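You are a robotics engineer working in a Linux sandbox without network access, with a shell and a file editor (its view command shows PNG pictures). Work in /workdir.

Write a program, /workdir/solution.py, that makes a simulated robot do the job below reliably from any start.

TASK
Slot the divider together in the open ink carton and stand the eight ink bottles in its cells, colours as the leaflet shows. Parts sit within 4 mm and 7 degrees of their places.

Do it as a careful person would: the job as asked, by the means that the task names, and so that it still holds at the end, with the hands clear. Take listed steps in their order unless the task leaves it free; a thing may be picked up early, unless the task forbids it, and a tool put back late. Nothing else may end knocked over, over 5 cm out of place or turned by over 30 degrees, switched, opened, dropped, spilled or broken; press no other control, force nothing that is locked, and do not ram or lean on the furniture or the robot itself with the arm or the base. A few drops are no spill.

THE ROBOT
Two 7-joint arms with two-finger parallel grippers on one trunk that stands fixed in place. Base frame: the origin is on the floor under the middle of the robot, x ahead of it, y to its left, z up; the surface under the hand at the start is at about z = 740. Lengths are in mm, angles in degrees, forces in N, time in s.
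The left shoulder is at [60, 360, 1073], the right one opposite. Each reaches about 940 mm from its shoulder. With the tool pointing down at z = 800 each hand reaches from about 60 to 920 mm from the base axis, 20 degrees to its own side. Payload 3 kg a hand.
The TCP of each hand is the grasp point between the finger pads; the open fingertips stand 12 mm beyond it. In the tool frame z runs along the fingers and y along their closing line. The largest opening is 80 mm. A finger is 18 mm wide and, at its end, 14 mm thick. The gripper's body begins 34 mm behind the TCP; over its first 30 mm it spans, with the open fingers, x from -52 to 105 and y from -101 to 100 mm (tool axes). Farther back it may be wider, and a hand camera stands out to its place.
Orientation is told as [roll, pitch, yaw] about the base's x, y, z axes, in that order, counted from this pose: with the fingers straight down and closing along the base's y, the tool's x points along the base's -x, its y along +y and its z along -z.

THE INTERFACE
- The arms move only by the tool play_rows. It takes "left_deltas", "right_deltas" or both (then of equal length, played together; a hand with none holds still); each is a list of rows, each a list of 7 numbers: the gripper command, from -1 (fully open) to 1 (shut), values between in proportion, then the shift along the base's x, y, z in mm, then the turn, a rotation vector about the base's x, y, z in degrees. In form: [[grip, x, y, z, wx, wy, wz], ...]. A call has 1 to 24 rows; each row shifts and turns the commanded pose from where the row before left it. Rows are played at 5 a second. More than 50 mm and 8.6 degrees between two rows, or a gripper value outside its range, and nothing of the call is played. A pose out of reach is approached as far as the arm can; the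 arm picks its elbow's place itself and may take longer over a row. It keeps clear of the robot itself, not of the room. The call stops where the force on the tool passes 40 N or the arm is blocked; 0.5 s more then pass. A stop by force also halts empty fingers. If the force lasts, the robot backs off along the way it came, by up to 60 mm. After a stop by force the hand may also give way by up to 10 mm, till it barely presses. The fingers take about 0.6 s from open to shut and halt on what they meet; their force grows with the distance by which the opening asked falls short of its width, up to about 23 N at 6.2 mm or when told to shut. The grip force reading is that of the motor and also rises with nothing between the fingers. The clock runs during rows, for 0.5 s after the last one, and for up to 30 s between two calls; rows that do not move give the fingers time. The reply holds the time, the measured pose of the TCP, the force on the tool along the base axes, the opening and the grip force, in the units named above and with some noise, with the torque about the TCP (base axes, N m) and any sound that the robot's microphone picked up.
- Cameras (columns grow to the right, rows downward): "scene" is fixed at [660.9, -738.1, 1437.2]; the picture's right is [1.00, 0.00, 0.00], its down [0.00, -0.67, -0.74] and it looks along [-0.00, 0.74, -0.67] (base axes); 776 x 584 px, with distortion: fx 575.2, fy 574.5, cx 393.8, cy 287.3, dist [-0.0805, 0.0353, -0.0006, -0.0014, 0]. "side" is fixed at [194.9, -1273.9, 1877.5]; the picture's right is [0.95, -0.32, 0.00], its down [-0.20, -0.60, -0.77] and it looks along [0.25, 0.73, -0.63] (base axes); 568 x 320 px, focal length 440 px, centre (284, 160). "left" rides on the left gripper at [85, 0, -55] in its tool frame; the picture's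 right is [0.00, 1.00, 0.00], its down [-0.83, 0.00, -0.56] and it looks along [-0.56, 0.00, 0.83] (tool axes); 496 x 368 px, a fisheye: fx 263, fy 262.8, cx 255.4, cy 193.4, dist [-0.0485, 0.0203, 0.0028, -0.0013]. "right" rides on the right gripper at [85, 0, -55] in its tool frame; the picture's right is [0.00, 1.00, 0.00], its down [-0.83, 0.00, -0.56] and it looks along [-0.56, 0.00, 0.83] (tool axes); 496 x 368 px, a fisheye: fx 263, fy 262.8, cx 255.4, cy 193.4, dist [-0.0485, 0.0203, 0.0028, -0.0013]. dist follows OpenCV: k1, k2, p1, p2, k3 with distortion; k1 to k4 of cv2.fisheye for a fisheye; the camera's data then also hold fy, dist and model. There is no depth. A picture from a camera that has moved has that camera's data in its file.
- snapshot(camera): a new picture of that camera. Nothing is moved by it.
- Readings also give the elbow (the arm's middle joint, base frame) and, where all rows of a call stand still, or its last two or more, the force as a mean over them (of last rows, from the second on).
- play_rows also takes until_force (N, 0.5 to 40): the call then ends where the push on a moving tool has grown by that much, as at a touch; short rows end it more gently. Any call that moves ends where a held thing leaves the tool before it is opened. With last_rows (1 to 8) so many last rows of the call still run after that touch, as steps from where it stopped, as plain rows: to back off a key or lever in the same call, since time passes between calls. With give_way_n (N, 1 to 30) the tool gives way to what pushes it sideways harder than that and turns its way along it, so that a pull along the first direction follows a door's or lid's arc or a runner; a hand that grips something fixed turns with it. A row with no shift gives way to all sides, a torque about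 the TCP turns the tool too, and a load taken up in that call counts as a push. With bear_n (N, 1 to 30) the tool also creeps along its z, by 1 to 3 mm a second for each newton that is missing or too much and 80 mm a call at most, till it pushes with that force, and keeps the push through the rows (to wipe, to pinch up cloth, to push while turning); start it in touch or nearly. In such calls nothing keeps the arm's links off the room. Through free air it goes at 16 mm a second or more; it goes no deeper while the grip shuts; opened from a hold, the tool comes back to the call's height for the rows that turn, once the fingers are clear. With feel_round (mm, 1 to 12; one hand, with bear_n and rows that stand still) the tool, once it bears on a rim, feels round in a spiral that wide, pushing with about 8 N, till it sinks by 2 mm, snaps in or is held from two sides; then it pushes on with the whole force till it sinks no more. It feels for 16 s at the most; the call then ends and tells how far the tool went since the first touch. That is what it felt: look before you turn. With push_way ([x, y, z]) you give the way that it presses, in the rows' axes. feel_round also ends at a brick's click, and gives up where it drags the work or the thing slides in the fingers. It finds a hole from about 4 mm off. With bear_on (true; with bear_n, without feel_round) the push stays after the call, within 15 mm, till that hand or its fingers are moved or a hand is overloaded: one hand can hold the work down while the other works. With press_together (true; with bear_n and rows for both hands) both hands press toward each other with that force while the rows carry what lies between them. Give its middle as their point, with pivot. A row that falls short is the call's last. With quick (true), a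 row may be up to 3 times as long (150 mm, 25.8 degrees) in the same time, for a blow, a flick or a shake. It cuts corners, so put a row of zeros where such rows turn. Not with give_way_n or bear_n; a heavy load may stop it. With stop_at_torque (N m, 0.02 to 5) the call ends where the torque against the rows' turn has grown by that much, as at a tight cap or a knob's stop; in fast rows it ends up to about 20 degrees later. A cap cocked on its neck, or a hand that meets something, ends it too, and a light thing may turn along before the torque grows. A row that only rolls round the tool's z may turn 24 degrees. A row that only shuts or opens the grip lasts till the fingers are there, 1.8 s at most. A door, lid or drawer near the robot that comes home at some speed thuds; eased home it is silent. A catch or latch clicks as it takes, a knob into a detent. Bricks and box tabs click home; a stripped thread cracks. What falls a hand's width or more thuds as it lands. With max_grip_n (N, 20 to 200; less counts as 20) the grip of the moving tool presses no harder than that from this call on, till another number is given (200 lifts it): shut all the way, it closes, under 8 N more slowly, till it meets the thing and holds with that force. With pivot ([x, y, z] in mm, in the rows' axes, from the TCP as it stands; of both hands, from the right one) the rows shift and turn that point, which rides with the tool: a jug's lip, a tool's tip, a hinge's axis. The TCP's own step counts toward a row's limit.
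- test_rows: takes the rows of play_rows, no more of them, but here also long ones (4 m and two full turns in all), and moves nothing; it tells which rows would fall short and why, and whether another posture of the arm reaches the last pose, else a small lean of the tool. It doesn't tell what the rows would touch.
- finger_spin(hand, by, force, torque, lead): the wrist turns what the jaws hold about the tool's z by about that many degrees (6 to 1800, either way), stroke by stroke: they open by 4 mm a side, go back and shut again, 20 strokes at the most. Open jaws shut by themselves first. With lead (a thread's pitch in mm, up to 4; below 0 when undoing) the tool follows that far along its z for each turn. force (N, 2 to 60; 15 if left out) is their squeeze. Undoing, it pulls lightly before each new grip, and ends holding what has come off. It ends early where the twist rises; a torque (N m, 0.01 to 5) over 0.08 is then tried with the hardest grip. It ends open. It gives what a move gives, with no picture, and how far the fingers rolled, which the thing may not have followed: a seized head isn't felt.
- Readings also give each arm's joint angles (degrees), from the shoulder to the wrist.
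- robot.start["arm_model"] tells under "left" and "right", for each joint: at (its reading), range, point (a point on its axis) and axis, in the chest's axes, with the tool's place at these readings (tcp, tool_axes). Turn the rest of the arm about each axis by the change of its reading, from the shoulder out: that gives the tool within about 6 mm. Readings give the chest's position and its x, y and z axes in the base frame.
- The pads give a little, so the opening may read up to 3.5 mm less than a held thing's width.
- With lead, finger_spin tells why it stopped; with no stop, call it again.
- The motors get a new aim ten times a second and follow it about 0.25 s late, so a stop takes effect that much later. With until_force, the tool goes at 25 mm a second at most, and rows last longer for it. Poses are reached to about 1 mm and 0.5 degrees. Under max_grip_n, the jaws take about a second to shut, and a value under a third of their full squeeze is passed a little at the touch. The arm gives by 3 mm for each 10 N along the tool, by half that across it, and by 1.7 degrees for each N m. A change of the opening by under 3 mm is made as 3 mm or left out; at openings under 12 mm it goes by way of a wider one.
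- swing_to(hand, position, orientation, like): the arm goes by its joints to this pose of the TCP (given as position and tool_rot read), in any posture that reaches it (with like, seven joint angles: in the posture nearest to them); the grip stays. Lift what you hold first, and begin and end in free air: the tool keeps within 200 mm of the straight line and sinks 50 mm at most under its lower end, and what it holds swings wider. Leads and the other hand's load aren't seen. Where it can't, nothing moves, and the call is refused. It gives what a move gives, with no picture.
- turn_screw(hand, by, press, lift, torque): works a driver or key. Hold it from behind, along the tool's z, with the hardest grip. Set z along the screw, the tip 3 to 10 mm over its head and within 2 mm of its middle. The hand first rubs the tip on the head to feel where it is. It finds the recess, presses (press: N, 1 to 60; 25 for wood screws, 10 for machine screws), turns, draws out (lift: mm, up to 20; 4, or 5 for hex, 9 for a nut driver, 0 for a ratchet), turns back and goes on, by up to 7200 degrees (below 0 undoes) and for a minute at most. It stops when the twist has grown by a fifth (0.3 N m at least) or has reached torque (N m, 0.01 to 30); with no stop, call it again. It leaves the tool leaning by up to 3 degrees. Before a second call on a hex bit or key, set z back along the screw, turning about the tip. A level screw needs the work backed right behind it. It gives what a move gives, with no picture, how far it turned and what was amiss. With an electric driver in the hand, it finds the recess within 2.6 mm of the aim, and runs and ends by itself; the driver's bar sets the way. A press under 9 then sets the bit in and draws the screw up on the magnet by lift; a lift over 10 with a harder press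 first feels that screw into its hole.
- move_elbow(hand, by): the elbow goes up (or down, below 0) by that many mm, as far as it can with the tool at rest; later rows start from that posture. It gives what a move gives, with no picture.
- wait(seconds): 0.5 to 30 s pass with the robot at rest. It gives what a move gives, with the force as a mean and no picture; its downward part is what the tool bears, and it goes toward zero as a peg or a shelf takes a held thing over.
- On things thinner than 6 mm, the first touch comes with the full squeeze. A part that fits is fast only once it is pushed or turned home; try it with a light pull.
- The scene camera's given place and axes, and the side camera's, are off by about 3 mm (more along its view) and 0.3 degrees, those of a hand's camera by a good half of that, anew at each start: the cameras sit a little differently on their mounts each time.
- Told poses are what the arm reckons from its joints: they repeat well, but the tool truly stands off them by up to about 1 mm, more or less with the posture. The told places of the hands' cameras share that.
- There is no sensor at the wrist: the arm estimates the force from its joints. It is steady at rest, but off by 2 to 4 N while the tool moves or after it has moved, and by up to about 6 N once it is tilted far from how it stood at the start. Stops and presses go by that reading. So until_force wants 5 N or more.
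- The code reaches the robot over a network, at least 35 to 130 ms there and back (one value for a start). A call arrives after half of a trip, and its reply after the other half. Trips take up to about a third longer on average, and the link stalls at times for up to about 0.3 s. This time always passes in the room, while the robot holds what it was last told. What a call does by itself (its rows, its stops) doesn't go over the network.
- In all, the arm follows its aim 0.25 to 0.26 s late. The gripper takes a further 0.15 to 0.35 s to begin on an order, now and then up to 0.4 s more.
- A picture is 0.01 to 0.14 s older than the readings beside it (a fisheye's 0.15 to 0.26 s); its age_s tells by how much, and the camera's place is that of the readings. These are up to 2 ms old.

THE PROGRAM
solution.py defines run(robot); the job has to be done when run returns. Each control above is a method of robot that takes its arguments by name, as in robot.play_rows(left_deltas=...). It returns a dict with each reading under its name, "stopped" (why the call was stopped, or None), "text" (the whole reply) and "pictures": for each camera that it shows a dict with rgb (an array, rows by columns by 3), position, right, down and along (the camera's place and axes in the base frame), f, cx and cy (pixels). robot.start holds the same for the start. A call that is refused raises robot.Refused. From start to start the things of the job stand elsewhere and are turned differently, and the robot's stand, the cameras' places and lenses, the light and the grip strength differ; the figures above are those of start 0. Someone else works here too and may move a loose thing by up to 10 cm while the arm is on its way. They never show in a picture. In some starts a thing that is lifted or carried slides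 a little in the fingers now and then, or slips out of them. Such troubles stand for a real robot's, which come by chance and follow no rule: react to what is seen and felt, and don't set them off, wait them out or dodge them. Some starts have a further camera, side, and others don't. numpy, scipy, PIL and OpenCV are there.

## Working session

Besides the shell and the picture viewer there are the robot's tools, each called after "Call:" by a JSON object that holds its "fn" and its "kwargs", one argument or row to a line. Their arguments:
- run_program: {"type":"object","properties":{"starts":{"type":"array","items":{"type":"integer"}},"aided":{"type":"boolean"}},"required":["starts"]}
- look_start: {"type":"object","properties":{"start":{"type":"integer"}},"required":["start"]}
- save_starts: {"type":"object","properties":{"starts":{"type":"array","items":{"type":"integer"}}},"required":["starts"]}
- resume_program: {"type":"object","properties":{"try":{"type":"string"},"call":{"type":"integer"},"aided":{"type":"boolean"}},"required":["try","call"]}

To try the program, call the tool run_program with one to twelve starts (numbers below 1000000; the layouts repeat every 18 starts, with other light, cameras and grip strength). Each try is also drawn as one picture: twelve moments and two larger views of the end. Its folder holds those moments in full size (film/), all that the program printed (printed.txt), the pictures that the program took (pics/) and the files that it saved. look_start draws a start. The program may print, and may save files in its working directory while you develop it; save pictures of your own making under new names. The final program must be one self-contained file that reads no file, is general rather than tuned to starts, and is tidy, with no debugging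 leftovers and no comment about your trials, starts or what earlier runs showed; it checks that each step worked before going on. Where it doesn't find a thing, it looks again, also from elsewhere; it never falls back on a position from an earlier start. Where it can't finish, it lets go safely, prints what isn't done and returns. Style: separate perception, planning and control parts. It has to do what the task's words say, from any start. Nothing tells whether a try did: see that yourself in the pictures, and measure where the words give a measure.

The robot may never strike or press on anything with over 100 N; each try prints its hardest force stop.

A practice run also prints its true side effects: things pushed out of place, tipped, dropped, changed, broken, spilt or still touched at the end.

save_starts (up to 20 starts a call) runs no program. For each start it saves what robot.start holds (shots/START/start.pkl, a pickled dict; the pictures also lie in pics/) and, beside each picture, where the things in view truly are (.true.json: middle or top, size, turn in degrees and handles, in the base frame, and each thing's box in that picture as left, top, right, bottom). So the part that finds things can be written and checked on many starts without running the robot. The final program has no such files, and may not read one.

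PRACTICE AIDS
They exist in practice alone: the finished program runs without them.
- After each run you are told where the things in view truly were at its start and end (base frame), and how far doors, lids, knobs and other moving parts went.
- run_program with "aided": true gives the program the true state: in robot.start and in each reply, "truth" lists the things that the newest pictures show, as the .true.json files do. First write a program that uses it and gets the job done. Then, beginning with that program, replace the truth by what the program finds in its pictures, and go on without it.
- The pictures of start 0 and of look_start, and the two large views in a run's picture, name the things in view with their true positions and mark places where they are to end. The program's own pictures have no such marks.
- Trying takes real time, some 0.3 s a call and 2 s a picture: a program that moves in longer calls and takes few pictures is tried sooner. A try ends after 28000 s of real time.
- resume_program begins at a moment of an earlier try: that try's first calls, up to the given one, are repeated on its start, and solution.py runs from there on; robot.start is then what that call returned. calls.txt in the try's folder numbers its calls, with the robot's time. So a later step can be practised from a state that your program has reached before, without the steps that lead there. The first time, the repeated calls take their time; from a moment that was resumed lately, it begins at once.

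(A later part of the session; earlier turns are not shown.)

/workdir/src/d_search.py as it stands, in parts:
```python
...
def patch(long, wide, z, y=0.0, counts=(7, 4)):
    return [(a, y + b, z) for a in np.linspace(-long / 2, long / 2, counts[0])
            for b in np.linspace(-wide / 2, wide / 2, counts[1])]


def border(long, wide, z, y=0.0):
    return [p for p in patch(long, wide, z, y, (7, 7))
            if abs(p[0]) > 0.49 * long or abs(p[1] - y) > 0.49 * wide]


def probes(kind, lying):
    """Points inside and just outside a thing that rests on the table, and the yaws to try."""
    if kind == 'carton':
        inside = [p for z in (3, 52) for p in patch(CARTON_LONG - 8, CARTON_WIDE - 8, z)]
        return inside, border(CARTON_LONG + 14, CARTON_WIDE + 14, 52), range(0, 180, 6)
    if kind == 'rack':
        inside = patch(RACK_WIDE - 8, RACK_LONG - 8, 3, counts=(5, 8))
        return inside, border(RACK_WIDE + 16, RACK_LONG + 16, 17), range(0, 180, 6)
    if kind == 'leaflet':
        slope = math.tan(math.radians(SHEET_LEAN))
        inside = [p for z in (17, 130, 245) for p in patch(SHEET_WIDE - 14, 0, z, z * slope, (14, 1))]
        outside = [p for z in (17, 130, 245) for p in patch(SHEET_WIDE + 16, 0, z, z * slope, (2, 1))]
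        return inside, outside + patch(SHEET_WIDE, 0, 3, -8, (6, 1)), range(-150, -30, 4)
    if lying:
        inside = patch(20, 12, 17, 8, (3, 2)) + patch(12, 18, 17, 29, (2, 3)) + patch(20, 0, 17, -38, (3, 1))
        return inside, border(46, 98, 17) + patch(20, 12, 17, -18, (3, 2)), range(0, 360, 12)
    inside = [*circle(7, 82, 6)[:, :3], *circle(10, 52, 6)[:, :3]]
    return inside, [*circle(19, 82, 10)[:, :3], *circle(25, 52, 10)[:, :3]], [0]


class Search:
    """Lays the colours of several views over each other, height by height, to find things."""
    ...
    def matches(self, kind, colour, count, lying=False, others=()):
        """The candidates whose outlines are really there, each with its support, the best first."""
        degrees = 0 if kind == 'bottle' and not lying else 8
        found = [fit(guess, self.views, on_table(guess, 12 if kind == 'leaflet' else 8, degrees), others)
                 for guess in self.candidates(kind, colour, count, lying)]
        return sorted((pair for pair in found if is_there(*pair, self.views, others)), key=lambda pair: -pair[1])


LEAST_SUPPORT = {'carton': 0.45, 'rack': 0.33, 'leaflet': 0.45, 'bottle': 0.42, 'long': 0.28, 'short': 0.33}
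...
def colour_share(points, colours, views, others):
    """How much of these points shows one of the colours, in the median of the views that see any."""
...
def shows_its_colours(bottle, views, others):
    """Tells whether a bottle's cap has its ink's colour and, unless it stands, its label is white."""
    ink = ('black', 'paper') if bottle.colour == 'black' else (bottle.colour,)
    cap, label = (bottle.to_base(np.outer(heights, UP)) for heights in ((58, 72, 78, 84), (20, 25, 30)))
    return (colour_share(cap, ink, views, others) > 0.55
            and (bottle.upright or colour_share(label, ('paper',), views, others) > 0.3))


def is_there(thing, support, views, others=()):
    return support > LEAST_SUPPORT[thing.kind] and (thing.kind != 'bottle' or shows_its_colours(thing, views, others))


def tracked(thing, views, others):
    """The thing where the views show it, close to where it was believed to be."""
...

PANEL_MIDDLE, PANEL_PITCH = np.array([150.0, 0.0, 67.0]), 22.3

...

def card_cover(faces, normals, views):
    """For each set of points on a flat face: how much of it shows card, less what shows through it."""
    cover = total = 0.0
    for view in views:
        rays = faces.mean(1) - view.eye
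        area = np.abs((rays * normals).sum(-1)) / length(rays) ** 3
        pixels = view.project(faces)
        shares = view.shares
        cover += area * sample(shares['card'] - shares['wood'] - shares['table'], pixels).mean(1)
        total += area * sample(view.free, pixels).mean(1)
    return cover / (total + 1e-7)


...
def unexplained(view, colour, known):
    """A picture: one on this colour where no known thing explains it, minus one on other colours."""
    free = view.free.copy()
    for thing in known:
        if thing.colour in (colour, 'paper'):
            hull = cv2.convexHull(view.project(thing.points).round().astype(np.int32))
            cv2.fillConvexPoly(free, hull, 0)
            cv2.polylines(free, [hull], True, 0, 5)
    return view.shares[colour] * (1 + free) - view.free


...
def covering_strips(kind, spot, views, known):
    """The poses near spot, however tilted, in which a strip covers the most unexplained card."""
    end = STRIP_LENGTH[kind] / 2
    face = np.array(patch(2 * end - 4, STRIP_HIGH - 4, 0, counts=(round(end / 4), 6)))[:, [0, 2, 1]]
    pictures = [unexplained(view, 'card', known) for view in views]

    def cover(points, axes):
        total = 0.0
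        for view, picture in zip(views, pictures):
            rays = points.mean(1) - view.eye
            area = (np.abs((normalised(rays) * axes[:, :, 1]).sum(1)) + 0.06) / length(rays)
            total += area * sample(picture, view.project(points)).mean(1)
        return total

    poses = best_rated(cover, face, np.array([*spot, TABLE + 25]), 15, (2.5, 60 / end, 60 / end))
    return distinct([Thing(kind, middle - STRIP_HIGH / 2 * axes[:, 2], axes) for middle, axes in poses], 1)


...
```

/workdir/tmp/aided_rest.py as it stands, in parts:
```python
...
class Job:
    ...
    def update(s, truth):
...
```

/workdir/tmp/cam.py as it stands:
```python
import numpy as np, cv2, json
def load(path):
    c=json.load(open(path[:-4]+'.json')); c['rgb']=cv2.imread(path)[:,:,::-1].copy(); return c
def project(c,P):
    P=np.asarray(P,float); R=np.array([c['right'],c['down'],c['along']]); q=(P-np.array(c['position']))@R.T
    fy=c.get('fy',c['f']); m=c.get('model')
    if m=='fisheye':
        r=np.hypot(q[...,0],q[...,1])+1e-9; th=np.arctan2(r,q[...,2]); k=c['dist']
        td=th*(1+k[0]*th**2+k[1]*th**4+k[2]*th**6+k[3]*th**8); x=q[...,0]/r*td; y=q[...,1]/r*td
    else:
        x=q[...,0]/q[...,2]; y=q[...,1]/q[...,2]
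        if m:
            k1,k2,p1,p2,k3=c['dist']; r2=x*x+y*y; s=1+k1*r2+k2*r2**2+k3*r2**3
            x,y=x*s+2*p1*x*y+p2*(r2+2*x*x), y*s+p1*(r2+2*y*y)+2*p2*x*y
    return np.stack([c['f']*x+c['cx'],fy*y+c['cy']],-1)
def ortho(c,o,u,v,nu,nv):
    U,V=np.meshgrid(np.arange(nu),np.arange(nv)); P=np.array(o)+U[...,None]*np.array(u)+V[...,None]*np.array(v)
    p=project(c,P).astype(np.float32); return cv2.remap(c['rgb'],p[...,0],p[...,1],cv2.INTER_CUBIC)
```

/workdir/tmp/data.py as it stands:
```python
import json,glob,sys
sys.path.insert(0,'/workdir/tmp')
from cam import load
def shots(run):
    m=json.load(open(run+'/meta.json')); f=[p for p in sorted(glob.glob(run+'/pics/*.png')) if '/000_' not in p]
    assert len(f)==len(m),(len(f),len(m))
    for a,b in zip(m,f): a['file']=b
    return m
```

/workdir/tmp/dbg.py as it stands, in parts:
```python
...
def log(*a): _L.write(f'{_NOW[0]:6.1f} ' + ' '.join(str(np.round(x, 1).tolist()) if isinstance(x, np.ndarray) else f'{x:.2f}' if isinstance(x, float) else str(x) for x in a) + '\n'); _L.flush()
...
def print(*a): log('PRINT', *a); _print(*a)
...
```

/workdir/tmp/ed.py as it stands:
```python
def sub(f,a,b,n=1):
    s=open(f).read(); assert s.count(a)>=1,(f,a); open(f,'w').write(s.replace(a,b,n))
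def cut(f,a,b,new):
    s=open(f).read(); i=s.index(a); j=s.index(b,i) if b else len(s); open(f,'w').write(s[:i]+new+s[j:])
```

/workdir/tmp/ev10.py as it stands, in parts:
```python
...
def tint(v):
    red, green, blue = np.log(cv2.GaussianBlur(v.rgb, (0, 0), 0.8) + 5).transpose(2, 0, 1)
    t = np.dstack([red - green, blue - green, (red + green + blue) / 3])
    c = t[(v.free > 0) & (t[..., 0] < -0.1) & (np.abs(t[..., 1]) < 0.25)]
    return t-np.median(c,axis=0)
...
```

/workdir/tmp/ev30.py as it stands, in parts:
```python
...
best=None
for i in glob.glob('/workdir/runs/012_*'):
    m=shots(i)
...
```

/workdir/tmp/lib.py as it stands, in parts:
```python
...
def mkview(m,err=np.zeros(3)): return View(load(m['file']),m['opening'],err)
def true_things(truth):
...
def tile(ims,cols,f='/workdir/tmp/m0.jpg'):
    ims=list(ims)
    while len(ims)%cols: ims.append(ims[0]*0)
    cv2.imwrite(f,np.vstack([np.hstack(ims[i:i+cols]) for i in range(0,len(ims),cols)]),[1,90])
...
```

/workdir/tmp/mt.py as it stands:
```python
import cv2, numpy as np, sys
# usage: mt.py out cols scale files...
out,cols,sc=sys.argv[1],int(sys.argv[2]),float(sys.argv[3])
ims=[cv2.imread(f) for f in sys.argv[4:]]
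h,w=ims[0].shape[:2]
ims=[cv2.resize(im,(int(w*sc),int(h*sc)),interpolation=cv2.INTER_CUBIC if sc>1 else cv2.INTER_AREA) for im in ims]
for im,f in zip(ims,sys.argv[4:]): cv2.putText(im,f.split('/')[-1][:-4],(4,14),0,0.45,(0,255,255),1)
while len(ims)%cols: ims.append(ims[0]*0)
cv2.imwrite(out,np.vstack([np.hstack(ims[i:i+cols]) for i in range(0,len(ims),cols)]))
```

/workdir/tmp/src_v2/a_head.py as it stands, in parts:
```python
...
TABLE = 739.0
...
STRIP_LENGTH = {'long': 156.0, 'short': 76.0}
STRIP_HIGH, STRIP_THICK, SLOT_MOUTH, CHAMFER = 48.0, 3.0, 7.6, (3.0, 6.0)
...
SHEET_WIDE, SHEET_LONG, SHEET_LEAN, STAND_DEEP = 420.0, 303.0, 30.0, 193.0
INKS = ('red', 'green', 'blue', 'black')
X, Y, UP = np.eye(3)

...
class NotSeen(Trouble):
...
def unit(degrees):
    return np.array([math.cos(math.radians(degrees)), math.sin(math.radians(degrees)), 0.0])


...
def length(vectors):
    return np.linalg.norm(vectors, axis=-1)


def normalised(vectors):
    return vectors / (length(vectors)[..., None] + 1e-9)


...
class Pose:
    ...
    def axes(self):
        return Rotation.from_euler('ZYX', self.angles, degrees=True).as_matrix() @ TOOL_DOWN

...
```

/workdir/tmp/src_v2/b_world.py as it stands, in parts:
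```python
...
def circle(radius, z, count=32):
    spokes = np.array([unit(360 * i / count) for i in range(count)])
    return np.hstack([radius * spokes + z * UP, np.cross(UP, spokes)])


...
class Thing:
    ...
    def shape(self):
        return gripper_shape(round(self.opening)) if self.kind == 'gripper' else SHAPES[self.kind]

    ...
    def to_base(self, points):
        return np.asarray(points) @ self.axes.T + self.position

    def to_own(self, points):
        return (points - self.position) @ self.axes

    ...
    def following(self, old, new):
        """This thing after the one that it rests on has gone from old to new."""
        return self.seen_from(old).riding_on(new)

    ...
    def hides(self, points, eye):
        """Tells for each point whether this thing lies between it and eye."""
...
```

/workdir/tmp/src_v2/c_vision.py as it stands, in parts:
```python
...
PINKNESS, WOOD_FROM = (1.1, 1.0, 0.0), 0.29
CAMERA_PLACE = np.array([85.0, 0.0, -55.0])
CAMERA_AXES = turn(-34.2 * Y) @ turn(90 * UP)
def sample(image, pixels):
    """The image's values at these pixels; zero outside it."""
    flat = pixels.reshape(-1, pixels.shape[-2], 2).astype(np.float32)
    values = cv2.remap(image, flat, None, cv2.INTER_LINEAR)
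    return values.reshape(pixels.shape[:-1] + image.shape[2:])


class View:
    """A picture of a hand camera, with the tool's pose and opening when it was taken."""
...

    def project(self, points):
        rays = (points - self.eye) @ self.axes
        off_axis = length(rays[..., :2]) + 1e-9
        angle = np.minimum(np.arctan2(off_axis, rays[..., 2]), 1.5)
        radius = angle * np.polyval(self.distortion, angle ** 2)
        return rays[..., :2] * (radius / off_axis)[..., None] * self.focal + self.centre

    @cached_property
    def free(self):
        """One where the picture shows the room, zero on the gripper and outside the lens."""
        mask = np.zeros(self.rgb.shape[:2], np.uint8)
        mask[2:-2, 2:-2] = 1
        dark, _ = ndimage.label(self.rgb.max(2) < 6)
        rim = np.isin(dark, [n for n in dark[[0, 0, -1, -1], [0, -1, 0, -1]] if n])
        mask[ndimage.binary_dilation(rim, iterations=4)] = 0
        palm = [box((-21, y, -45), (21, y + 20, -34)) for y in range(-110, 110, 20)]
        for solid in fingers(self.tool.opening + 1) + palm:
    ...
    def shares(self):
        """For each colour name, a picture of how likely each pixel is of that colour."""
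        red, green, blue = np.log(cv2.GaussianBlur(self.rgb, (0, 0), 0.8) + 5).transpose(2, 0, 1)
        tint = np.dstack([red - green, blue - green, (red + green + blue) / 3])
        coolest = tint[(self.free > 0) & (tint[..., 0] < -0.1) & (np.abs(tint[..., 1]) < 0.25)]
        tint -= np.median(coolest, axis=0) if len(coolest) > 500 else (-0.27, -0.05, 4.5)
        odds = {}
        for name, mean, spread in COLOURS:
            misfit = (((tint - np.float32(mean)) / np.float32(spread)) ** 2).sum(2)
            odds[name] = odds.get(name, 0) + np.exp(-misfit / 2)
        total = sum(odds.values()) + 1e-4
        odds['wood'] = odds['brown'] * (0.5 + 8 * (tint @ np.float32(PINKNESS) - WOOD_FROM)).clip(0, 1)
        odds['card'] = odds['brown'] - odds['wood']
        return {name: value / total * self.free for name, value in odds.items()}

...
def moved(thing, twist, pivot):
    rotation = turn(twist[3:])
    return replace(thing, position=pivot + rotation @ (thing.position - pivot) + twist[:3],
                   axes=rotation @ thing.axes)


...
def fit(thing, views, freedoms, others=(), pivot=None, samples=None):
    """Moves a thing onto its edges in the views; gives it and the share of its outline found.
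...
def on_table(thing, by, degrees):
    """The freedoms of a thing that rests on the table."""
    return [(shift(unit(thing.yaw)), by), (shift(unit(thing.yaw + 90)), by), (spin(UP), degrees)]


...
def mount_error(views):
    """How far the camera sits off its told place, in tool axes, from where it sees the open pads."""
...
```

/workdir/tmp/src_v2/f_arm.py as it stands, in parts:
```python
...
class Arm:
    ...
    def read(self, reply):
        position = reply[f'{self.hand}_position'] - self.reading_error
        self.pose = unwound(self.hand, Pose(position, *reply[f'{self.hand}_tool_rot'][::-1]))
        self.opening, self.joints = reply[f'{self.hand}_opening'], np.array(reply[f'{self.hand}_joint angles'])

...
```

```bash
cd /workdir/tmp && cat > ev32.py <<'E'
from lib import *
import pickle
rows=[]
for d in sorted(glob.glob('/workdir/shots/*'),key=lambda s:int(s.split('/')[-1])):
    n=int(d.split('/')[-1])
    for h in ('left','right'):
        f=f'{d}/pics/000_{h}.png'; v=View(load(f),80,np.zeros(3)); e=mount_error([v]); v=View(load(f),80,e)
        T=json.load(open(f[:-4]+'.true.json')); T=T if isinstance(T,list) else T.get('things',T); T=true_things(T)
        r=dict(n=n,h=h,mount=float(length(e)),bright=float(np.median(v.rgb.mean(2)[v.shares['table']>.5])) if (v.shares['table']>.5).any() else 0)
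        tb=v.rgb[v.shares['table']>.5]; r['rg'],r['bg']=np.log((np.median(tb,0)[[0,2]]+5)/(np.median(tb,0)[1]+5))
        g=v.rgb.mean(2); r['noise']=float(np.median(np.abs(g-cv2.GaussianBlur(g,(0,0),1.2))[v.shares['table']>.5])/r['bright']*100)
        for t in T:
            if t.kind!='bottle' or length(t.middle-v.eye)>470 or sample(v.free,v.project(t.points)).min()<.9: continue
            oth=[o for o in T if o is not t]
            if any(o.hides(t.points,v.eye).mean()>.2 for o in oth): continue
            s,sup=fit(t,[v],on_table(t,4,0),oth)
            ink=('black','paper') if t.colour=='black' else (t.colour,)
            r.setdefault(t.colour,[]).append(float(colour_share(s.to_base(np.outer((58,72,78,84),UP)),ink,[v],oth))); r.setdefault('sup',[]).append(float(sup))
        for t in T:
            if t.kind in('long','short'):
                end=STRIP_LENGTH[t.kind]/2; face=t.to_base([(x,0,z) for x in np.arange(5-end,end-4,2) for z in (27,35,43)])
                ray=normalised(t.middle-v.eye)
                if abs(ray@t.axes[:,1])>.3 and sample(v.free,v.project(face)).min()>.9: r.setdefault('card',[]).append(float(card_cover(face[None],t.axes[:,1],[v])[0]))
        rows.append(r)
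pickle.dump(rows,open('light.pkl','wb'))
for k in ('mount','bright','rg','bg','noise'):
    s=sorted(rows,key=lambda r:r[k]); print(k,[(r['n'],r['h'][0],round(float(r[k]),2)) for r in s[:4]+s[-4:]])
for k in (*INKS,'sup','card'):
    s=sorted([r for r in rows if k in r],key=lambda r:min(r[k])); print(k,len(s),'median %.2f'%np.median([x for r in s for x in r[k]]),[(r['n'],r['h'][0],round(min(r[k]),2)) for r in s[:7]])
E
OMP_NUM_THREADS=1 python3 ev32.py; cat ev19.out
```

```text
mount [(254, 'r', 0.12), (3, 'r', 0.5), (208, 'l', 0.52), (249, 'r', 0.59), (262, 'l', 5.01), (216, 'l', 5.12), (255, 'r', 6.1), (228, 'r', 6.98)]
bright [(279, 'r', 0.0), (8, 'r', 59.67), (13, 'r', 64.67), (218, 'r', 67.67), (236, 'r', 127.0), (206, 'l', 127.67), (249, 'r', 140.67), (228, 'l', 166.33)]
rg [(268, 'l', -0.4), (264, 'l', -0.37), (230, 'r', -0.34), (220, 'l', -0.34), (208, 'l', -0.19), (279, 'l', -0.19), (211, 'r', -0.19), (279, 'r', nan)]
bg [(12, 'r', -0.14), (222, 'l', -0.12), (211, 'r', -0.11), (208, 'l', -0.1), (236, 'l', 0.06), (264, 'l', 0.07), (245, 'r', 0.09), (279, 'r', nan)]
noise [(228, 'l', 0.34), (10, 'l', 0.34), (242, 'r', 0.35), (264, 'r', 0.37), (218, 'r', 1.57), (263, 'l', 1.67), (263, 'r', 1.85), (279, 'r', nan)]
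red 126 median 1.00 [(234, 'r', 0.97), (226, 'r', 0.99), (214, 'r', 0.99), (261, 'r', 0.99), (270, 'r', 1.0), (249, 'r', 1.0), (0, 'r', 1.0)]
green 109 median 1.00 [(279, 'r', 0.95), (238, 'r', 0.96), (259, 'r', 1.0), (228, 'r', 1.0), (9, 'r', 1.0), (229, 'r', 1.0), (221, 'l', 1.0)]
blue 112 median 1.00 [(279, 'r', 0.99), (3, 'r', 1.0), (2, 'r', 1.0), (12, 'r', 1.0), (237, 'r', 1.0), (261, 'r', 1.0), (229, 'r', 1.0)]
black 122 median 0.99 [(279, 'r', 0.05), (211, 'l', 0.96), (219, 'r', 0.97), (248, 'l', 0.98), (262, 'r', 0.98), (220, 'r', 0.98), (208, 'r', 0.98)]
sup 173 median 0.73 [(224, 'r', 0.54), (264, 'r', 0.54), (265, 'r', 0.54), (2, 'r', 0.55), (1, 'r', 0.55), (271, 'r', 0.55), (12, 'r', 0.56)]
card 92 median 0.85 [(10, 'l', 0.17), (251, 'l', 0.18), (203, 'l', 0.23), (9, 'l', 0.28), (220, 'l', 0.28), (236, 'l', 0.32), (261, 'l', 0.42)]
19 22 short rank 1 of 2 d 697 NONE
19 32 short rank 0 of 4 d 7 [-0.29  0.72  1.85] 0.83 90 90
20 42 long rank 0 of 2 d 32 [-0.92 -0.91  1.08] 0.66 17 18
25 32 long rank 0 of 4 d 21 [-0.02  0.01 -0.07] 0.76 91 90
26 12 short rank 0 of 4 d 3 [-0.3  -0.76 -0.08] 0.73 38 37
26 22 short rank 0 of 5 d 2 [-0.95 -0.04  0.16] 0.8 90 90
26 32 long rank 0 of 5 d 17 [-1.24 -0.66  0.95] 0.82 95 95
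28 12 long rank 0 of 4 d 10 [-0.    1.57  0.45] 0.76 51 51
28 32 short rank 0 of 3 d 177 [ 53.3  145.43  14.66] 0.54 109 90
28 42 short rank 1 of 4 d 4 [0.95 1.   0.85] 0.68 119 119
Traceback (most recent call last):
  File "/workdir/tmp/ev19.py", line 11, in <module>
    w=World(); find_fixtures(w,Search(V))
               ~~~~~~~~~~~~~^^^^^^^^^^^^^
  File "solution", line 796, in find_fixtures
  File "solution", line 814, in read_leaflet
lib.NotSeen: cannot see the leaflet's view from above
numpy/_core/fromnumeric.py:3860: RuntimeWarning: Mean of empty slice.
  return _methods._mean(a, axis=axis, dtype=dtype,
numpy/_core/_methods.py:136: RuntimeWarning: invalid value encountered in divide
  ret = um.true_divide(
numpy/_core/_methods.py:144: RuntimeWarning: invalid value encountered in divide
  ret = ret.dtype.type(ret / rcount)
```

```bash
cd /workdir/tmp && python3 mt.py m0.jpg 3 0.9 ../shots/279/pics/000_right.png ../shots/279/pics/000_left.png ../shots/228/pics/000_left.png ../shots/268/pics/000_left.png ../shots/263/pics/000_right.png ../shots/211/pics/000_right.png; python3 - <<'E'
from lib import *
for n,h in((279,'right'),(279,'left'),(211,'right'),(268,'left'),(228,'left')):
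    v=View(load(f'/workdir/shots/{n}/pics/000_{h}.png'),80,np.zeros(3))
    P=np.array([(x,y,TABLE) for x in range(350,800,10) for y in range(-450,450,10)]); px=v.project(P); ok=sample(v.free,px)>.9
    c=sample(v.rgb,px)[ok]; l=np.log(c+5); print(n,h,np.median(c,0),np.percentile(l[:,0]-l[:,1],[10,50,90]),np.percentile(l[:,2]-l[:,1],[10,50,90]))
E
```

```text
279 right [109.15 111.72  99.39] [-0.06 -0.03  0.44] [-0.33 -0.11 -0.09]
279 left [78.26 93.69 88.44] [-0.23 -0.19  0.36] [-0.33 -0.05 -0.03]
211 right [54.64 67.12 62.81] [-0.25 -0.2   0.37] [-0.4  -0.09 -0.04]
268 left [60.01 89.56 93.75] [-0.43 -0.4   0.22] [-0.34  0.04  0.06]
228 left [136.26 172.69 165.45] [-0.27 -0.24 -0.06] [-0.1  -0.04 -0.03]
```

View /workdir/tmp/m0.jpg

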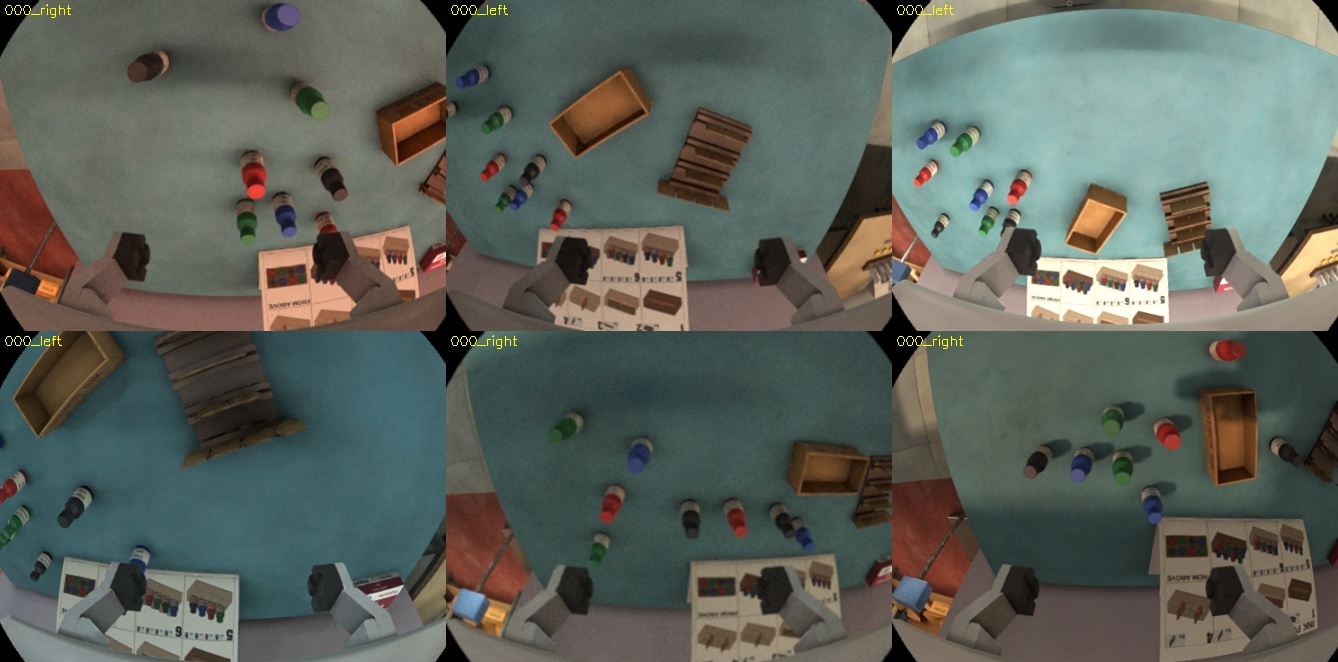

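```bash
cd /workdir && PYTHONPATH=tmp python3 - <<'E'
from ed import *
sub('src/c_vision.py',"""        coolest = tint[(self.free > 0) & (tint[..., 0] < -0.1) & (np.abs(tint[..., 1]) < 0.25)]
        tint -= np.median(coolest, axis=0) if len(coolest) > 500 else (-0.27, -0.05, 4.5)
""","""        tint -= self.table_tint(tint)
""")
sub('src/c_vision.py',"""    @cached_property
    def shares(self):""","""    def table_tint(self, tint):
        \"\"\"The tint of the bare table, which is cooler than nearly all that stands on it.\"\"\"
        pixels = self.project(WORK_AREA)
        ground = sample(tint, pixels)[sample(self.free, pixels) > 0.9]
        return np.median(ground[np.abs(ground[:, 0] - np.percentile(ground[:, 0], 25)) < 0.12], axis=0)

    @cached_property
    def shares(self):""")
sub('src/c_vision.py',"CAMERA_PLACE = ","WORK_AREA = np.mgrid[300:900:8, -600:600:8, TABLE:TABLE + 1].reshape(3, -1).T\nCAMERA_PLACE = ")
E
cd tmp; OMP_NUM_THREADS=1 python3 ev32.py 2>&1 | cut -c1-200; cat > ev33.py <<'E'
from lib import *
# leaflet reading margins over all recorded surveys
def margin(leaflet,views):
    discs = np.array([[(column - 1.5, 0, row) for column in range(4)] for row in (0.5, -0.5)]) * PANEL_PITCH
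    spots = circle(3.5, 0, 6)[:, [0, 2, 1]]; out=[]
    for view in views:
        best=(0,'')
        for du, dv in itertools.product(range(-12, 13, 2), repeat=2):
            pixels = view.project(leaflet.to_base(PANEL_MIDDLE + (du, 0, dv) + discs[:, :, None] + spots))
            shares = np.array([sample(view.shares[ink], pixels).mean(2) for ink in INKS])
            best=max(best,(round(float(shares.max(0).min()),2),''.join('RGBK'[i] for i in shares.argmax(0).flat)))
        out.append(best)
    return out
seen=set()
for d in sorted(glob.glob('/workdir/runs/0[12]*'),reverse=True):
    n=d.split('start')[1]
    fs=sorted(glob.glob(f'{d}/pics/*_left.png')+glob.glob(f'{d}/pics/*_right.png'),key=lambda s:int(s.split('/')[-1].split('_')[0]))[2:8]
    if n in seen or len(fs)<6 or int(d.split('/')[-1][:3])<12 or d.split('/')[-1][:3] in('018','019','020','021'): continue
    seen.add(n)
    V=[View(load(f),80,np.zeros(3)) for f in fs]
    err={h:mount_error([v for v,f in zip(V,fs) if h in f]) for h in('left','right')}
    V=[View(load(f),80,err['left' if 'left' in f else 'right']) for f in fs]
    L=Search(V).matches('leaflet','paper',4)
    M=margin(L[0][0],V) if L else []
    print(n,'%.2f'%L[0][1] if L else 'NONE',' '.join(f'{a:.1f}'+('' if b=='GRBKBKGR' or a<.1 else b) for a,b in M),end=' | ',flush=True)
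E
OMP_NUM_THREADS=1 python3 ev33.py
```

```text
mount [(254, 'r', 0.12), (3, 'r', 0.5), (208, 'l', 0.52), (249, 'r', 0.59), (262, 'l', 5.01), (216, 'l', 5.12), (255, 'r', 6.1), (228, 'r', 6.98)]
bright [(8, 'r', 59.67), (13, 'r', 64.67), (218, 'r', 67.67), (263, 'r', 69.33), (236, 'r', 127.0), (206, 'l', 127.67), (249, 'r', 140.67), (228, 'l', 166.33)]
rg [(268, 'l', -0.4), (264, 'l', -0.37), (230, 'r', -0.34), (220, 'l', -0.34), (208, 'l', -0.19), (211, 'r', -0.19), (279, 'l', -0.19), (279, 'r', -0.04)]
bg [(12, 'r', -0.14), (222, 'l', -0.12), (211, 'r', -0.11), (279, 'r', -0.11), (247, 'r', 0.06), (236, 'l', 0.06), (264, 'l', 0.07), (245, 'r', 0.09)]
noise [(228, 'l', 0.34), (10, 'l', 0.34), (242, 'r', 0.35), (264, 'r', 0.37), (275, 'r', 1.49), (218, 'r', 1.57), (263, 'l', 1.67), (263, 'r', 1.85)]
red 126 median 1.00 [(234, 'r', 0.97), (226, 'r', 0.99), (214, 'r', 0.99), (261, 'r', 0.99), (270, 'r', 1.0), (249, 'r', 1.0), (0, 'r', 1.0)]
green 109 median 1.00 [(238, 'r', 0.96), (259, 'r', 1.0), (228, 'r', 1.0), (211, 'r', 1.0), (229, 'r', 1.0), (279, 'r', 1.0), (9, 'r', 1.0)]
blue 112 median 1.00 [(211, 'r', 1.0), (229, 'r', 1.0), (3, 'r', 1.0), (2, 'r', 1.0), (12, 'r', 1.0), (237, 'r', 1.0), (261, 'r', 1.0)]
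black 122 median 0.99 [(211, 'l', 0.96), (266, 'r', 0.97), (211, 'r', 0.97), (219, 'r', 0.97), (279, 'r', 0.97), (248, 'l', 0.98), (212, 'l', 0.98)]
sup 173 median 0.73 [(224, 'r', 0.54), (264, 'r', 0.54), (265, 'r', 0.54), (2, 'r', 0.55), (1, 'r', 0.55), (271, 'r', 0.55), (12, 'r', 0.56)]
card 92 median 0.83 [(10, 'l', 0.1), (251, 'l', 0.13), (9, 'l', 0.18), (220, 'l', 0.19), (203, 'l', 0.19), (236, 'l', 0.25), (261, 'l', 0.3)]
68 0.64 0.8 0.8 0.7 0.0 0.7 0.0 | 5 0.79 0.6 0.6 0.5 0.3 0.5 0.0 | 16 0.80 0.6 0.7 0.6 0.0 0.7 0.0 | 71 0.75 0.6 0.7 0.3 0.0 0.5 0.0 | 63 0.61 0.5 0.8 0.5 0.0 0.7 0.0 | 60 0.63 0.8 0.9 0.7 0.0 0.6 0.0 | 8 0.60 0.6 0.8 0.5 0.0 0.5 0.0 | 4 0.60 0.8 0.9 0.7 0.0 0.5 0.0 | 2 0.62 0.5 0.6 0.4GRKKKKGR 0.0 0.7 0.0 | 11 0.86 0.7 0.7 0.0 0.0 0.6 0.0 | 1 0.61 0.6 0.7 0.0 0.0 0.4GRKKKKGR 0.0 | 7 0.64 0.8 0.7 0.5 0.0 0.5 0.2GRKKKKGR | 3 0.71 0.8 0.9 0.8 0.0 0.6 0.0 | 17 0.58 0.8 0.8 0.7 0.0 0.6 0.0 | 14 0.64 0.8 0.8 0.6 0.0 0.5 0.0 | 10 0.67 0.0 0.8 0.5GRKKKKGR 0.0 0.8 0.4GRKKKKGR | 0 0.61 0.7 0.6 0.6 0.0 0.5 0.0 | 50 0.65 0.7 0.7 0.6 0.0 0.6 0.0 | 47 0.61 0.9 0.9 0.0 0.0 0.6 0.0 | 43 0.57 0.8 0.8 0.7 0.0 0.6 0.0 | 41 0.62 0.9 0.9 0.8 0.3 0.7 0.0 | 40 0.68 0.7 0.8 0.6 0.0 0.6 0.0 | 37 0.71 0.8 0.9 0.1 0.0 0.5GRKKKKGR 0.0 | 34 0.74 0.6 0.7 0.5 0.0 0.5 0.0 | 33 0.66 0.7 0.7 0.5 0.0 0.7 0.0 | 32 0.57 0.7 0.8 0.7 0.0 0.7 0.0 | 29 0.63 0.2 0.5 0.0 0.0 0.5 0.0 | 28 0.69 0.0 0.9 0.5GRBKKKGR 0.0 0.8 0.3GRKKKKGR | 26 0.70 0.6 0.7 0.5 0.1 0.4 0.0 | 25 0.58 0.8 0.8 0.5 0.0 0.7 0.1GRKKKKGR | 23 0.57 0.6 0.7 0.6 0.6 0.7 0.0 | 22 0.70 0.7 0.8 0.7 0.0 0.6 0.0 | 21 0.55 0.7 0.8 0.7 0.0 0.6 0.0 | 20 0.62 0.7 0.7 0.6 0.0 0.7 0.3GRKKKKGR | 19 0.63 0.5 0.6 0.0 0.0 0.4GRKKKKGR 0.0 | 9 0.63 0.8 0.8 0.5 0.0 0.8 0.0 | 6 0.63 0.9 0.9 0.8 0.0 0.7 0.0 | 15 0.67 0.7 0.8 0.7 0.0 0.6 0.0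 | 13 0.66 0.6 0.7 0.6 0.3GRKKKKGR 0.3GRKKKKGR 0.0 | 12 0.72 0.8 0.8 0.4GRBKKKGR 0.3GRKKKKGR 0.2GRKKKKGR 0.0 | 
```

```bash
cd /workdir && cd tmp && cat > surveys.py <<'E'
from lib import *
def survey_files():
    seen={}
    for d in sorted(glob.glob('/workdir/runs/0*'),reverse=True):
        n=d.split('start')[1]; k=int(d.split('/')[-1][:3])
        fs=sorted(glob.glob(f'{d}/pics/*_left.png')+glob.glob(f'{d}/pics/*_right.png'),key=lambda s:int(s.split('/')[-1].split('_')[0]))[2:]
        if n in seen or len(fs)<6 or k<12 or k in(18,19,20,21): continue
        seen[n]=fs
    return seen
def views_of(fs,opening=80):
    V=[View(load(f),80,np.zeros(3)) for f in fs[:6]]
    err={h:mount_error([v for v,f in zip(V,fs) if h in f]) for h in('left','right')}
    return [View(load(f),opening,err['left' if 'left' in f else 'right']) for f in fs],err
E
cat > ev34.py <<'E'
from surveys import *
import pickle
out={}
for n,fs in survey_files().items():
    V,err=views_of(fs[:6]); L=Search(V).matches('leaflet','paper',4)[0][0]; out[n]=(fs[:6],err,L.position,L.axes)
pickle.dump(out,open('leaf.pkl','wb'))
E
OMP_NUM_THREADS=1 python3 ev34.py; cat > ev35.py <<'E'
from surveys import *
import pickle
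D=pickle.load(open('leaf.pkl','rb')); ims=[]
for n in ('29','2','37','10','68','19'):
    fs,err,p,a=D[n]; L=Thing('leaflet',p,a)
    u,w=np.meshgrid(np.arange(-56,56,.55),np.arange(34,-34,-.55))
    for f in fs:
        v=View(load(f),80,err['left' if 'left' in f else 'right']); px=v.project(L.to_base(PANEL_MIDDLE+np.dstack([u,0*u,w])))
        ims.append(np.clip(sample(v.rgb,px)[:,:,::-1]*1.5,0,255).astype(np.uint8))
tile(ims,6)
E
python3 ev35.py
```

```text
(no output)
```

View /workdir/tmp/m0.jpg

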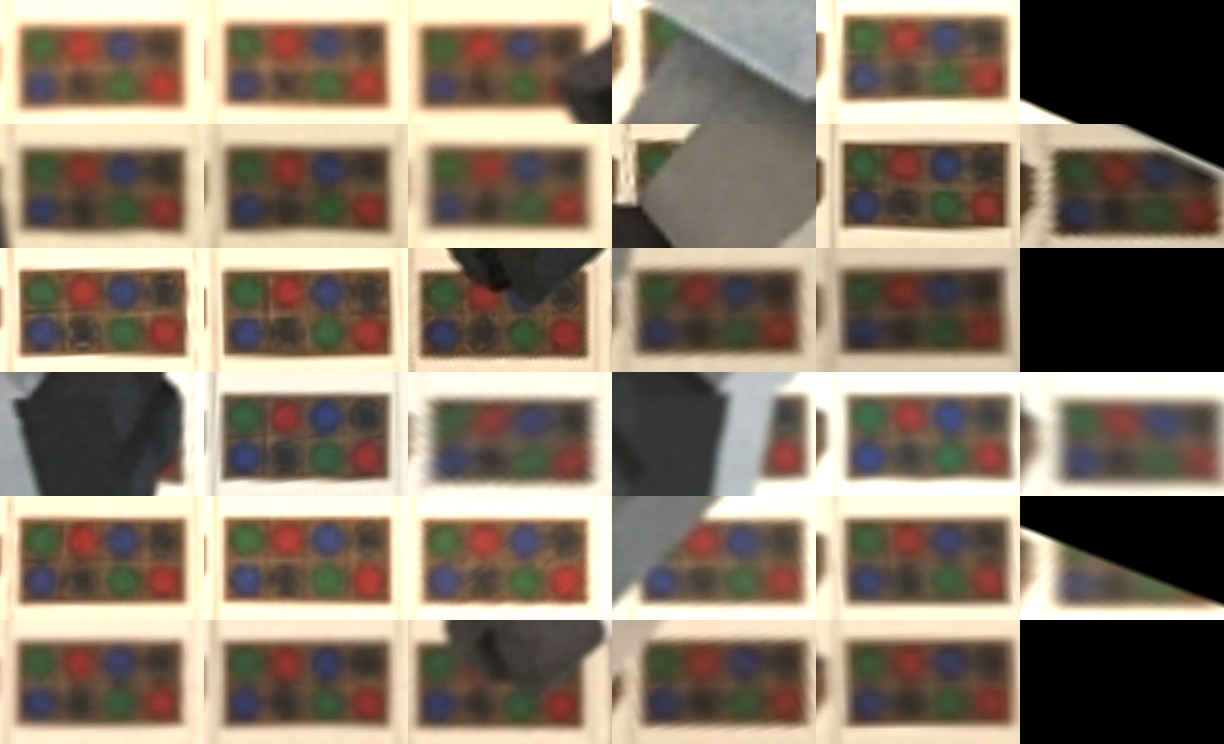

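```bash
cd /workdir/tmp && cat > ev36.py <<'E'
from surveys import *
import pickle
D=pickle.load(open('leaf.pkl','rb')); R=[]
discs = np.array([(column - 1.5, 0, row) for row in (0.5, -0.5) for column in range(4)]) * PANEL_PITCH
spots = circle(3.5, 0, 6)[:, [0, 2, 1]]
between=np.array([(c,0,0) for c in(-1,0,1)])*PANEL_PITCH
ring=np.array(border(104,58,0))[:,[0,2,1]]; inner=np.array(border(82,37,0))[:,[0,2,1]]
offs=np.array([(du,0,dv) for du in range(-10,11) for dv in range(-10,11)])+PANEL_MIDDLE
for n,(fs,err,p,a) in D.items():
    L=Thing('leaflet',p,a)
    for k,f in enumerate(fs):
        v=View(load(f),80,err['left' if 'left' in f else 'right'])
        if sample(v.free,v.project(L.to_base(PANEL_MIDDLE+ring))).min()<.9: continue
        lg=np.log(v.rgb+5); S=lambda P:sample(lg,v.project(L.to_base(P)))
        r=np.array(border(96,51,0))[:,[0,2,1]]
        c=S(offs[:,None]+r).mean((1,2))-S(offs[:,None]+inner).mean((1,2)); o=offs[c.argmax()]
        d=S(o+discs[:,None]+spots).mean(1); pa=np.median(S(o+ring),0); br=S(o+between).mean(0); t=lambda x:x[...,[0,2]]-x[...,1:2]
        R.append((n,k,o-PANEL_MIDDLE,c.max(),t(d)-t(pa),t(d)-t(d).mean(0),t(d)-t(br)))
print(len(R),'views of',len({r[0] for r in R}),'/',len(D),'offset',np.percentile([r[2] for r in R],[0,50,100],axis=0)[:,[0,2]].T,'contrast',np.percentile([r[3] for r in R],[0,5,50]))
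for j,name in((4,'paper'),(5,'mean'),(6,'brown')):
    A=np.array([r[j] for r in R]); print(name)
    for c,ii in zip('GRBK',((0,6),(1,7),(2,4),(3,5))): x=A[:,ii].reshape(-1,2); print(' ',c,np.percentile(x,[0,50,100],axis=0).T.tolist().__repr__() and np.round(np.percentile(x,[0,50,100],axis=0).T,2).tolist())
print(Counter(Counter(r[0] for r in R).values()))
E
OMP_NUM_THREADS=1 python3 ev36.py
```

```text
146 views of 40 / 40 offset [[-8.  0. 10.]
 [-5. -1.  3.]] contrast [0.71 0.88 1.06]
paper
  G [[-0.48, -0.41, -0.23], [-0.32, -0.28, -0.23]]
  R [[0.53, 0.77, 0.84], [-0.06, 0.02, 0.06]]
  B [[-0.19, -0.14, -0.05], [0.33, 0.51, 0.58]]
  K [[-0.03, 0.02, 0.1], [-0.05, 0.03, 0.1]]
mean
  G [[-0.54, -0.47, -0.31], [-0.41, -0.35, -0.26]]
  R [[0.46, 0.71, 0.78], [-0.09, -0.05, -0.01]]
  B [[-0.24, -0.2, -0.12], [0.32, 0.44, 0.5]]
  K [[-0.08, -0.04, 0.01], [-0.09, -0.03, 0.03]]
brown
  G [[-0.66, -0.57, -0.35], [-0.25, -0.16, -0.11]]
  R [[0.4, 0.61, 0.68], [-0.02, 0.14, 0.2]]
  B [[-0.36, -0.3, -0.17], [0.37, 0.63, 0.74]]
  K [[-0.19, -0.13, -0.06], [-0.01, 0.16, 0.23]]
Counter({4: 28, 3: 10, 2: 2})
```

```bash
cd /workdir && PYTHONPATH=tmp python3 - <<'E'
from ed import *
cut('src/d_search.py',"PANEL_MIDDLE, PANEL_PITCH =","def card_cover",'''PANEL_MIDDLE, PANEL_PITCH = np.array([150.0, 0.0, 66.0]), 22.3
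# log(red / green) and log(blue / green) of the inks as they are printed, less the paper's.
PRINTED_INKS = {'red': (0.72, 0.02), 'green': (-0.38, -0.27), 'blue': (-0.13, 0.47), 'black': (0.02, 0.03)}


def read_panel(leaflet, view):
    """The colours of the eight caps in the leaflet's view from above, if this picture shows them clearly."""
    def seen(image, points):
        return sample(image, view.project(leaflet.to_base(points)))

    def frame(margin):
        return upended(border(4 * PANEL_PITCH + 2 * margin, 2 * PANEL_PITCH + 2 * margin, 0))

    light = np.log(view.rgb + 5)
    middles = PANEL_MIDDLE + upended(patch(24, 16, 0, counts=(25, 17)))[:, None]
    contrast = (seen(light, middles + frame(3.5)) - seen(light, middles + frame(-3.5))).mean((1, 2))
    middle = middles[contrast.argmax()]
    caps = PANEL_PITCH * np.array([(column - 1.5, 0, row) for row in (0.5, -0.5) for column in range(4)])
    caps = seen(light, middle + caps[:, None] + upended(circle(3.5, 0, 6))).mean(1)
    caps -= np.median(seen(light, middle + frame(7)), axis=0)
    misfits = length((caps[:, [0, 2]] - caps[:, [1]])[:, None] - list(PRINTED_INKS.values()))
    if contrast.max() < 0.4 or misfits.min(1).max() > 0.3 or seen(view.free, middle + frame(3.5)).min() < 0.9:
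        return None
    return tuple(list(PRINTED_INKS)[ink] for ink in misfits.argmin(1))


def read_leaflet(leaflet, views):
    """The colours of the back row and the front row, as most of the views read them."""
    readings = Counter(filter(None, (read_panel(leaflet, view) for view in views)))
    for colours, votes in readings.items():
        if 2 * votes > readings.total():
            return colours[:4], colours[4:]
    raise NotSeen("the leaflet's view from above")


''')
sub('src/d_search.py','''def probes(kind, lying):''','''def upended(points):
    """Points of a level pattern, moved to an upright face."""
    return np.array(points)[:, [0, 2, 1]]


def probes(kind, lying):''')
sub('src/d_search.py',"np.array(patch(2 * end - 4, STRIP_HIGH - 4, 0, counts=(round(end / 4), 6)))[:, [0, 2, 1]]","upended(patch(2 * end - 4, STRIP_HIGH - 4, 0, counts=(round(end / 4), 6)))")
sub('src/a_head.py',"INKS = ('red', 'green', 'blue', 'black')\n","")
E
grep -n "INKS" src/*.py | grep -v PRINTED; echo "INKS=('red','green','blue','black')" >> tmp/lib.py; cd tmp; cat > ev37.py <<'E'
from surveys import *
import pickle
D=pickle.load(open('leaf.pkl','rb')); C=Counter(); votes=Counter()
for n,(fs,err,p,a) in D.items():
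    L=Thing('leaflet',p,a); V=[View(load(f),80,err['left' if 'left' in f else 'right']) for f in fs]
    r=[read_panel(L,v) for v in V]; C.update(x and ''.join('K' if c=='black' else c[0].upper() for c in x) for x in r); votes[sum(map(bool,r))]+=1
    read_leaflet(L,V)
print(C,votes)
E
OMP_NUM_THREADS=1 python3 ev37.py
cat > ev38.py <<'E'
from lib import *
# false tracking after a thing was moved: believed pose is off by d
rng=np.random.default_rng(1); res={}
for d in sorted(glob.glob('/workdir/runs/012_*'))[::2]:
    m=shots(d); err={h:mount_error([mkview(x) for x in m[:6] if x['cam']==h]) for h in('left','right')}
    for x in m[7::3]:
        v=mkview(x,err[x['cam']]); T=true_things(x['truth'])
        for t in T:
            if t.kind not in('carton','rack') or length((t.middle-v.tool.position)[:2])>110 or v.tool.position[2]>960: continue
            inside=[o for o in T if o is not t and length((o.position-t.position)[:2])<85 and o.position[2]<TABLE+12 and o.kind!='leaflet']
            held=[o for o in T if o.position[2]>TABLE+30]
            try: t=tracked(t,[v],inside+held)
            except NotSeen: res.setdefault((t.kind,'true fails'),[]).append(0); continue
            res.setdefault((t.kind,'true'),[]).append(fit(t,[v],on_table(t,1,1),inside+held,t.middle)[1])
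            for k in range(6):
                r=rng.uniform(9,100); a=rng.uniform(0,360) if k%2 else t.yaw+90*rng.integers(4)+rng.normal(0,6); g=replace(t,position=t.position+r*unit(a))
                oth=[o.following(t,g) for o in inside]+held
                try: s=tracked(g,[v],oth)
                except NotSeen: res.setdefault((t.kind,'rejected',k%2),[]).append(0); continue
                e=length(s.position-t.position)
                res.setdefault((t.kind,'found' if e<2 else 'FALSE',k%2),[]).append(fit(s,[v],on_table(s,1,1),oth,s.middle)[1])
for k,v in sorted(res.items(),key=str): print(k,len(v),np.percentile(v,[0,5,50,95,100]))
E
OMP_NUM_THREADS=1 python3 ev38.py
```

```text
Counter({'GRBKBKGR': 147, None: 93}) Counter({4: 29, 3: 9, 2: 2})
('carton', 'FALSE', 0) 63 [0.45 0.46 0.55 0.74 0.76]
('carton', 'FALSE', 1) 39 [0.45 0.46 0.55 0.71 0.74]
('carton', 'found', 0) 8 [0.76 0.77 0.82 0.85 0.86]
('carton', 'found', 1) 15 [0.71 0.71 0.84 0.9  0.93]
('carton', 'rejected', 0) 184 [0. 0. 0. 0. 0.]
('carton', 'rejected', 1) 201 [0. 0. 0. 0. 0.]
('carton', 'true') 85 [0.64 0.72 0.82 0.89 0.93]
('rack', 'FALSE', 0) 9 [0.34 0.35 0.39 0.45 0.46]
('rack', 'FALSE', 1) 3 [0.36 0.36 0.37 0.42 0.42]
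('rack', 'rejected', 0) 12 [0. 0. 0. 0. 0.]
('rack', 'rejected', 1) 18 [0. 0. 0. 0. 0.]
('rack', 'true') 7 [0.54 0.57 0.63 0.68 0.69]
```

```bash
cd /workdir && PYTHONPATH=tmp python3 - <<'E'
from ed import *
sub('src/d_search.py','''def is_there(thing, support, views, others=()):
    return support > LEAST_SUPPORT[thing.kind] and (thing.kind != 'bottle' or shows_its_colours(thing, views, others))
''','''def table_shown_through(thing, view):
    """The share of the thing's outline in which the view shows bare table, as where it has been moved."""
    inner = cv2.erode(view.silhouette(thing), np.ones((5, 5))) * view.free
    return (inner * view.shares['table']).sum() / (inner.sum() + 1)


def is_there(thing, support, views, others=()):
    return support > LEAST_SUPPORT[thing.kind] and (thing.kind != 'bottle' or shows_its_colours(thing, views, others))
''')
sub('src/c_vision.py','''    @cached_property
    def free(self):''','''    def silhouette(self, thing):
        mask = np.zeros(self.rgb.shape[:2], np.float32)
        return cv2.fillConvexPoly(mask, cv2.convexHull(self.project(thing.points).round().astype(np.int32)), 1)

    @cached_property
    def free(self):''')
sub('src/d_search.py','''            hull = cv2.convexHull(view.project(thing.points).round().astype(np.int32))
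            cv2.fillConvexPoly(free, hull, 0)
            cv2.polylines(free, [hull], True, 0, 5)
''','''            free *= 1 - cv2.dilate(view.silhouette(thing), np.ones((5, 5)))
''')
s=open('tmp/ev38.py').read()
s=s.replace("append(fit(t,[v],on_table(t,1,1),inside+held,t.middle)[1])","append(100*table_shown_through(t,v))").replace("append(fit(s,[v],on_table(s,1,1),oth,s.middle)[1])","append(100*table_shown_through(s,v)); e>2 and table_shown_through(s,v)<.02 and print(s.kind,x['tag'],t.to_own(s.position),round(100*table_shown_through(s,v),2))")
s=s.replace("[::2]","").replace("m[7::3]","m[6:26:2]+m[26::5]")
open('tmp/ev38.py','w').write(s)
E
cd tmp; OMP_NUM_THREADS=1 python3 ev38.py
```

```text
carton look_past_load [12.08 -0.03 -0.15] 1.4
carton look_past_load [-44.81   0.03  -0.09] 0.0
carton look_past_load [-3.77  0.11  0.16] 0.02
carton fill [ 4.96 -0.96 -3.32] 0.01
carton look_closely [-0.01 -4.38  0.21] 0.29
carton fill [39.68  0.12  0.43] 0.0
carton fill [39.65  0.12  0.45] 0.0
carton look_closely [4.03 0.   0.03] 0.01
carton look_closely [-3.89  0.03 -0.08] 0.7
carton look_closely [-3.89  0.03 -0.1 ] 0.7
carton look_past_load [12.83  0.06 -1.3 ] 1.78
carton fill [-42.2    3.43  -0.78] 0.88
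carton look_past_load [-0.09 -3.88  0.16] 0.67
carton look_past_load [27.83 -0.34  1.2 ] 0.02
carton look_past_load [74.38 -0.43  1.41] 0.94
carton look_closely [ 3.86  0.01 -0.03] 0.0
carton look_closely [-3.94  0.06 -0.24] 0.36
carton look_past_load [-78.71  -0.03   1.24] 0.73
carton look_past_load [-41.38  -0.39  -1.67] 0.59
carton look_past_load [20.09  0.    0.03] 0.43
carton look_past_load [-13.49  -0.     0.08] 0.07
carton look_closely [-3.77  0.02  0.04] 0.51
carton look_closely [ 6.93 -0.02 -0.02] 1.14
carton look_closely [ 3.89 -0.02 -0.11] 0.58
carton look_past_load [62.6  -0.    0.07] 0.03
carton fill [ 2.39  5.17 -1.22] 0.43
carton look_past_load [19.62  0.05  0.63] 1.33
carton fill [-6.43 -0.   -0.04] 0.14
carton look_past_load [-8.2   0.01 -0.06] 0.89
carton look_closely [ 3.85 -0.   -0.04] 0.59
carton look_closely [ 3.85 -0.   -0.04] 0.59
carton look_closely [-3.88  0.03 -0.01] 0.69
carton look_closely [10.05  0.07 -0.24] 1.98
carton look_past_load [-0.07 -3.82  0.03] 1.66
carton look_past_load [-3.8   0.02 -0.12] 0.55
('carton', 'FALSE', 0) 93 [ 0.    0.11  8.97 26.4  80.3 ]
('carton', 'FALSE', 1) 59 [ 0.    0.01  7.17 60.46 71.87]
('carton', 'found', 0) 12 [0.   0.   0.   0.04 0.06]
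('carton', 'found', 1) 33 [0.   0.   0.   0.04 0.13]
('carton', 'rejected', 0) 327 [0. 0. 0. 0. 0.]
('carton', 'rejected', 1) 340 [0. 0. 0. 0. 0.]
('carton', 'true') 144 [0.   0.   0.   0.09 0.27]
('rack', 'FALSE', 0) 24 [ 2.2   2.98  9.06 33.99 58.62]
('rack', 'FALSE', 1) 8 [ 5.63  5.72  7.96 34.31 34.52]
('rack', 'found', 1) 3 [1.18 1.23 1.68 2.3  2.37]
('rack', 'rejected', 0) 51 [0. 0. 0. 0. 0.]
('rack', 'rejected', 1) 64 [0. 0. 0. 0. 0.]
('rack', 'true') 25 [1.17 1.35 2.09 2.43 2.6 ]
```

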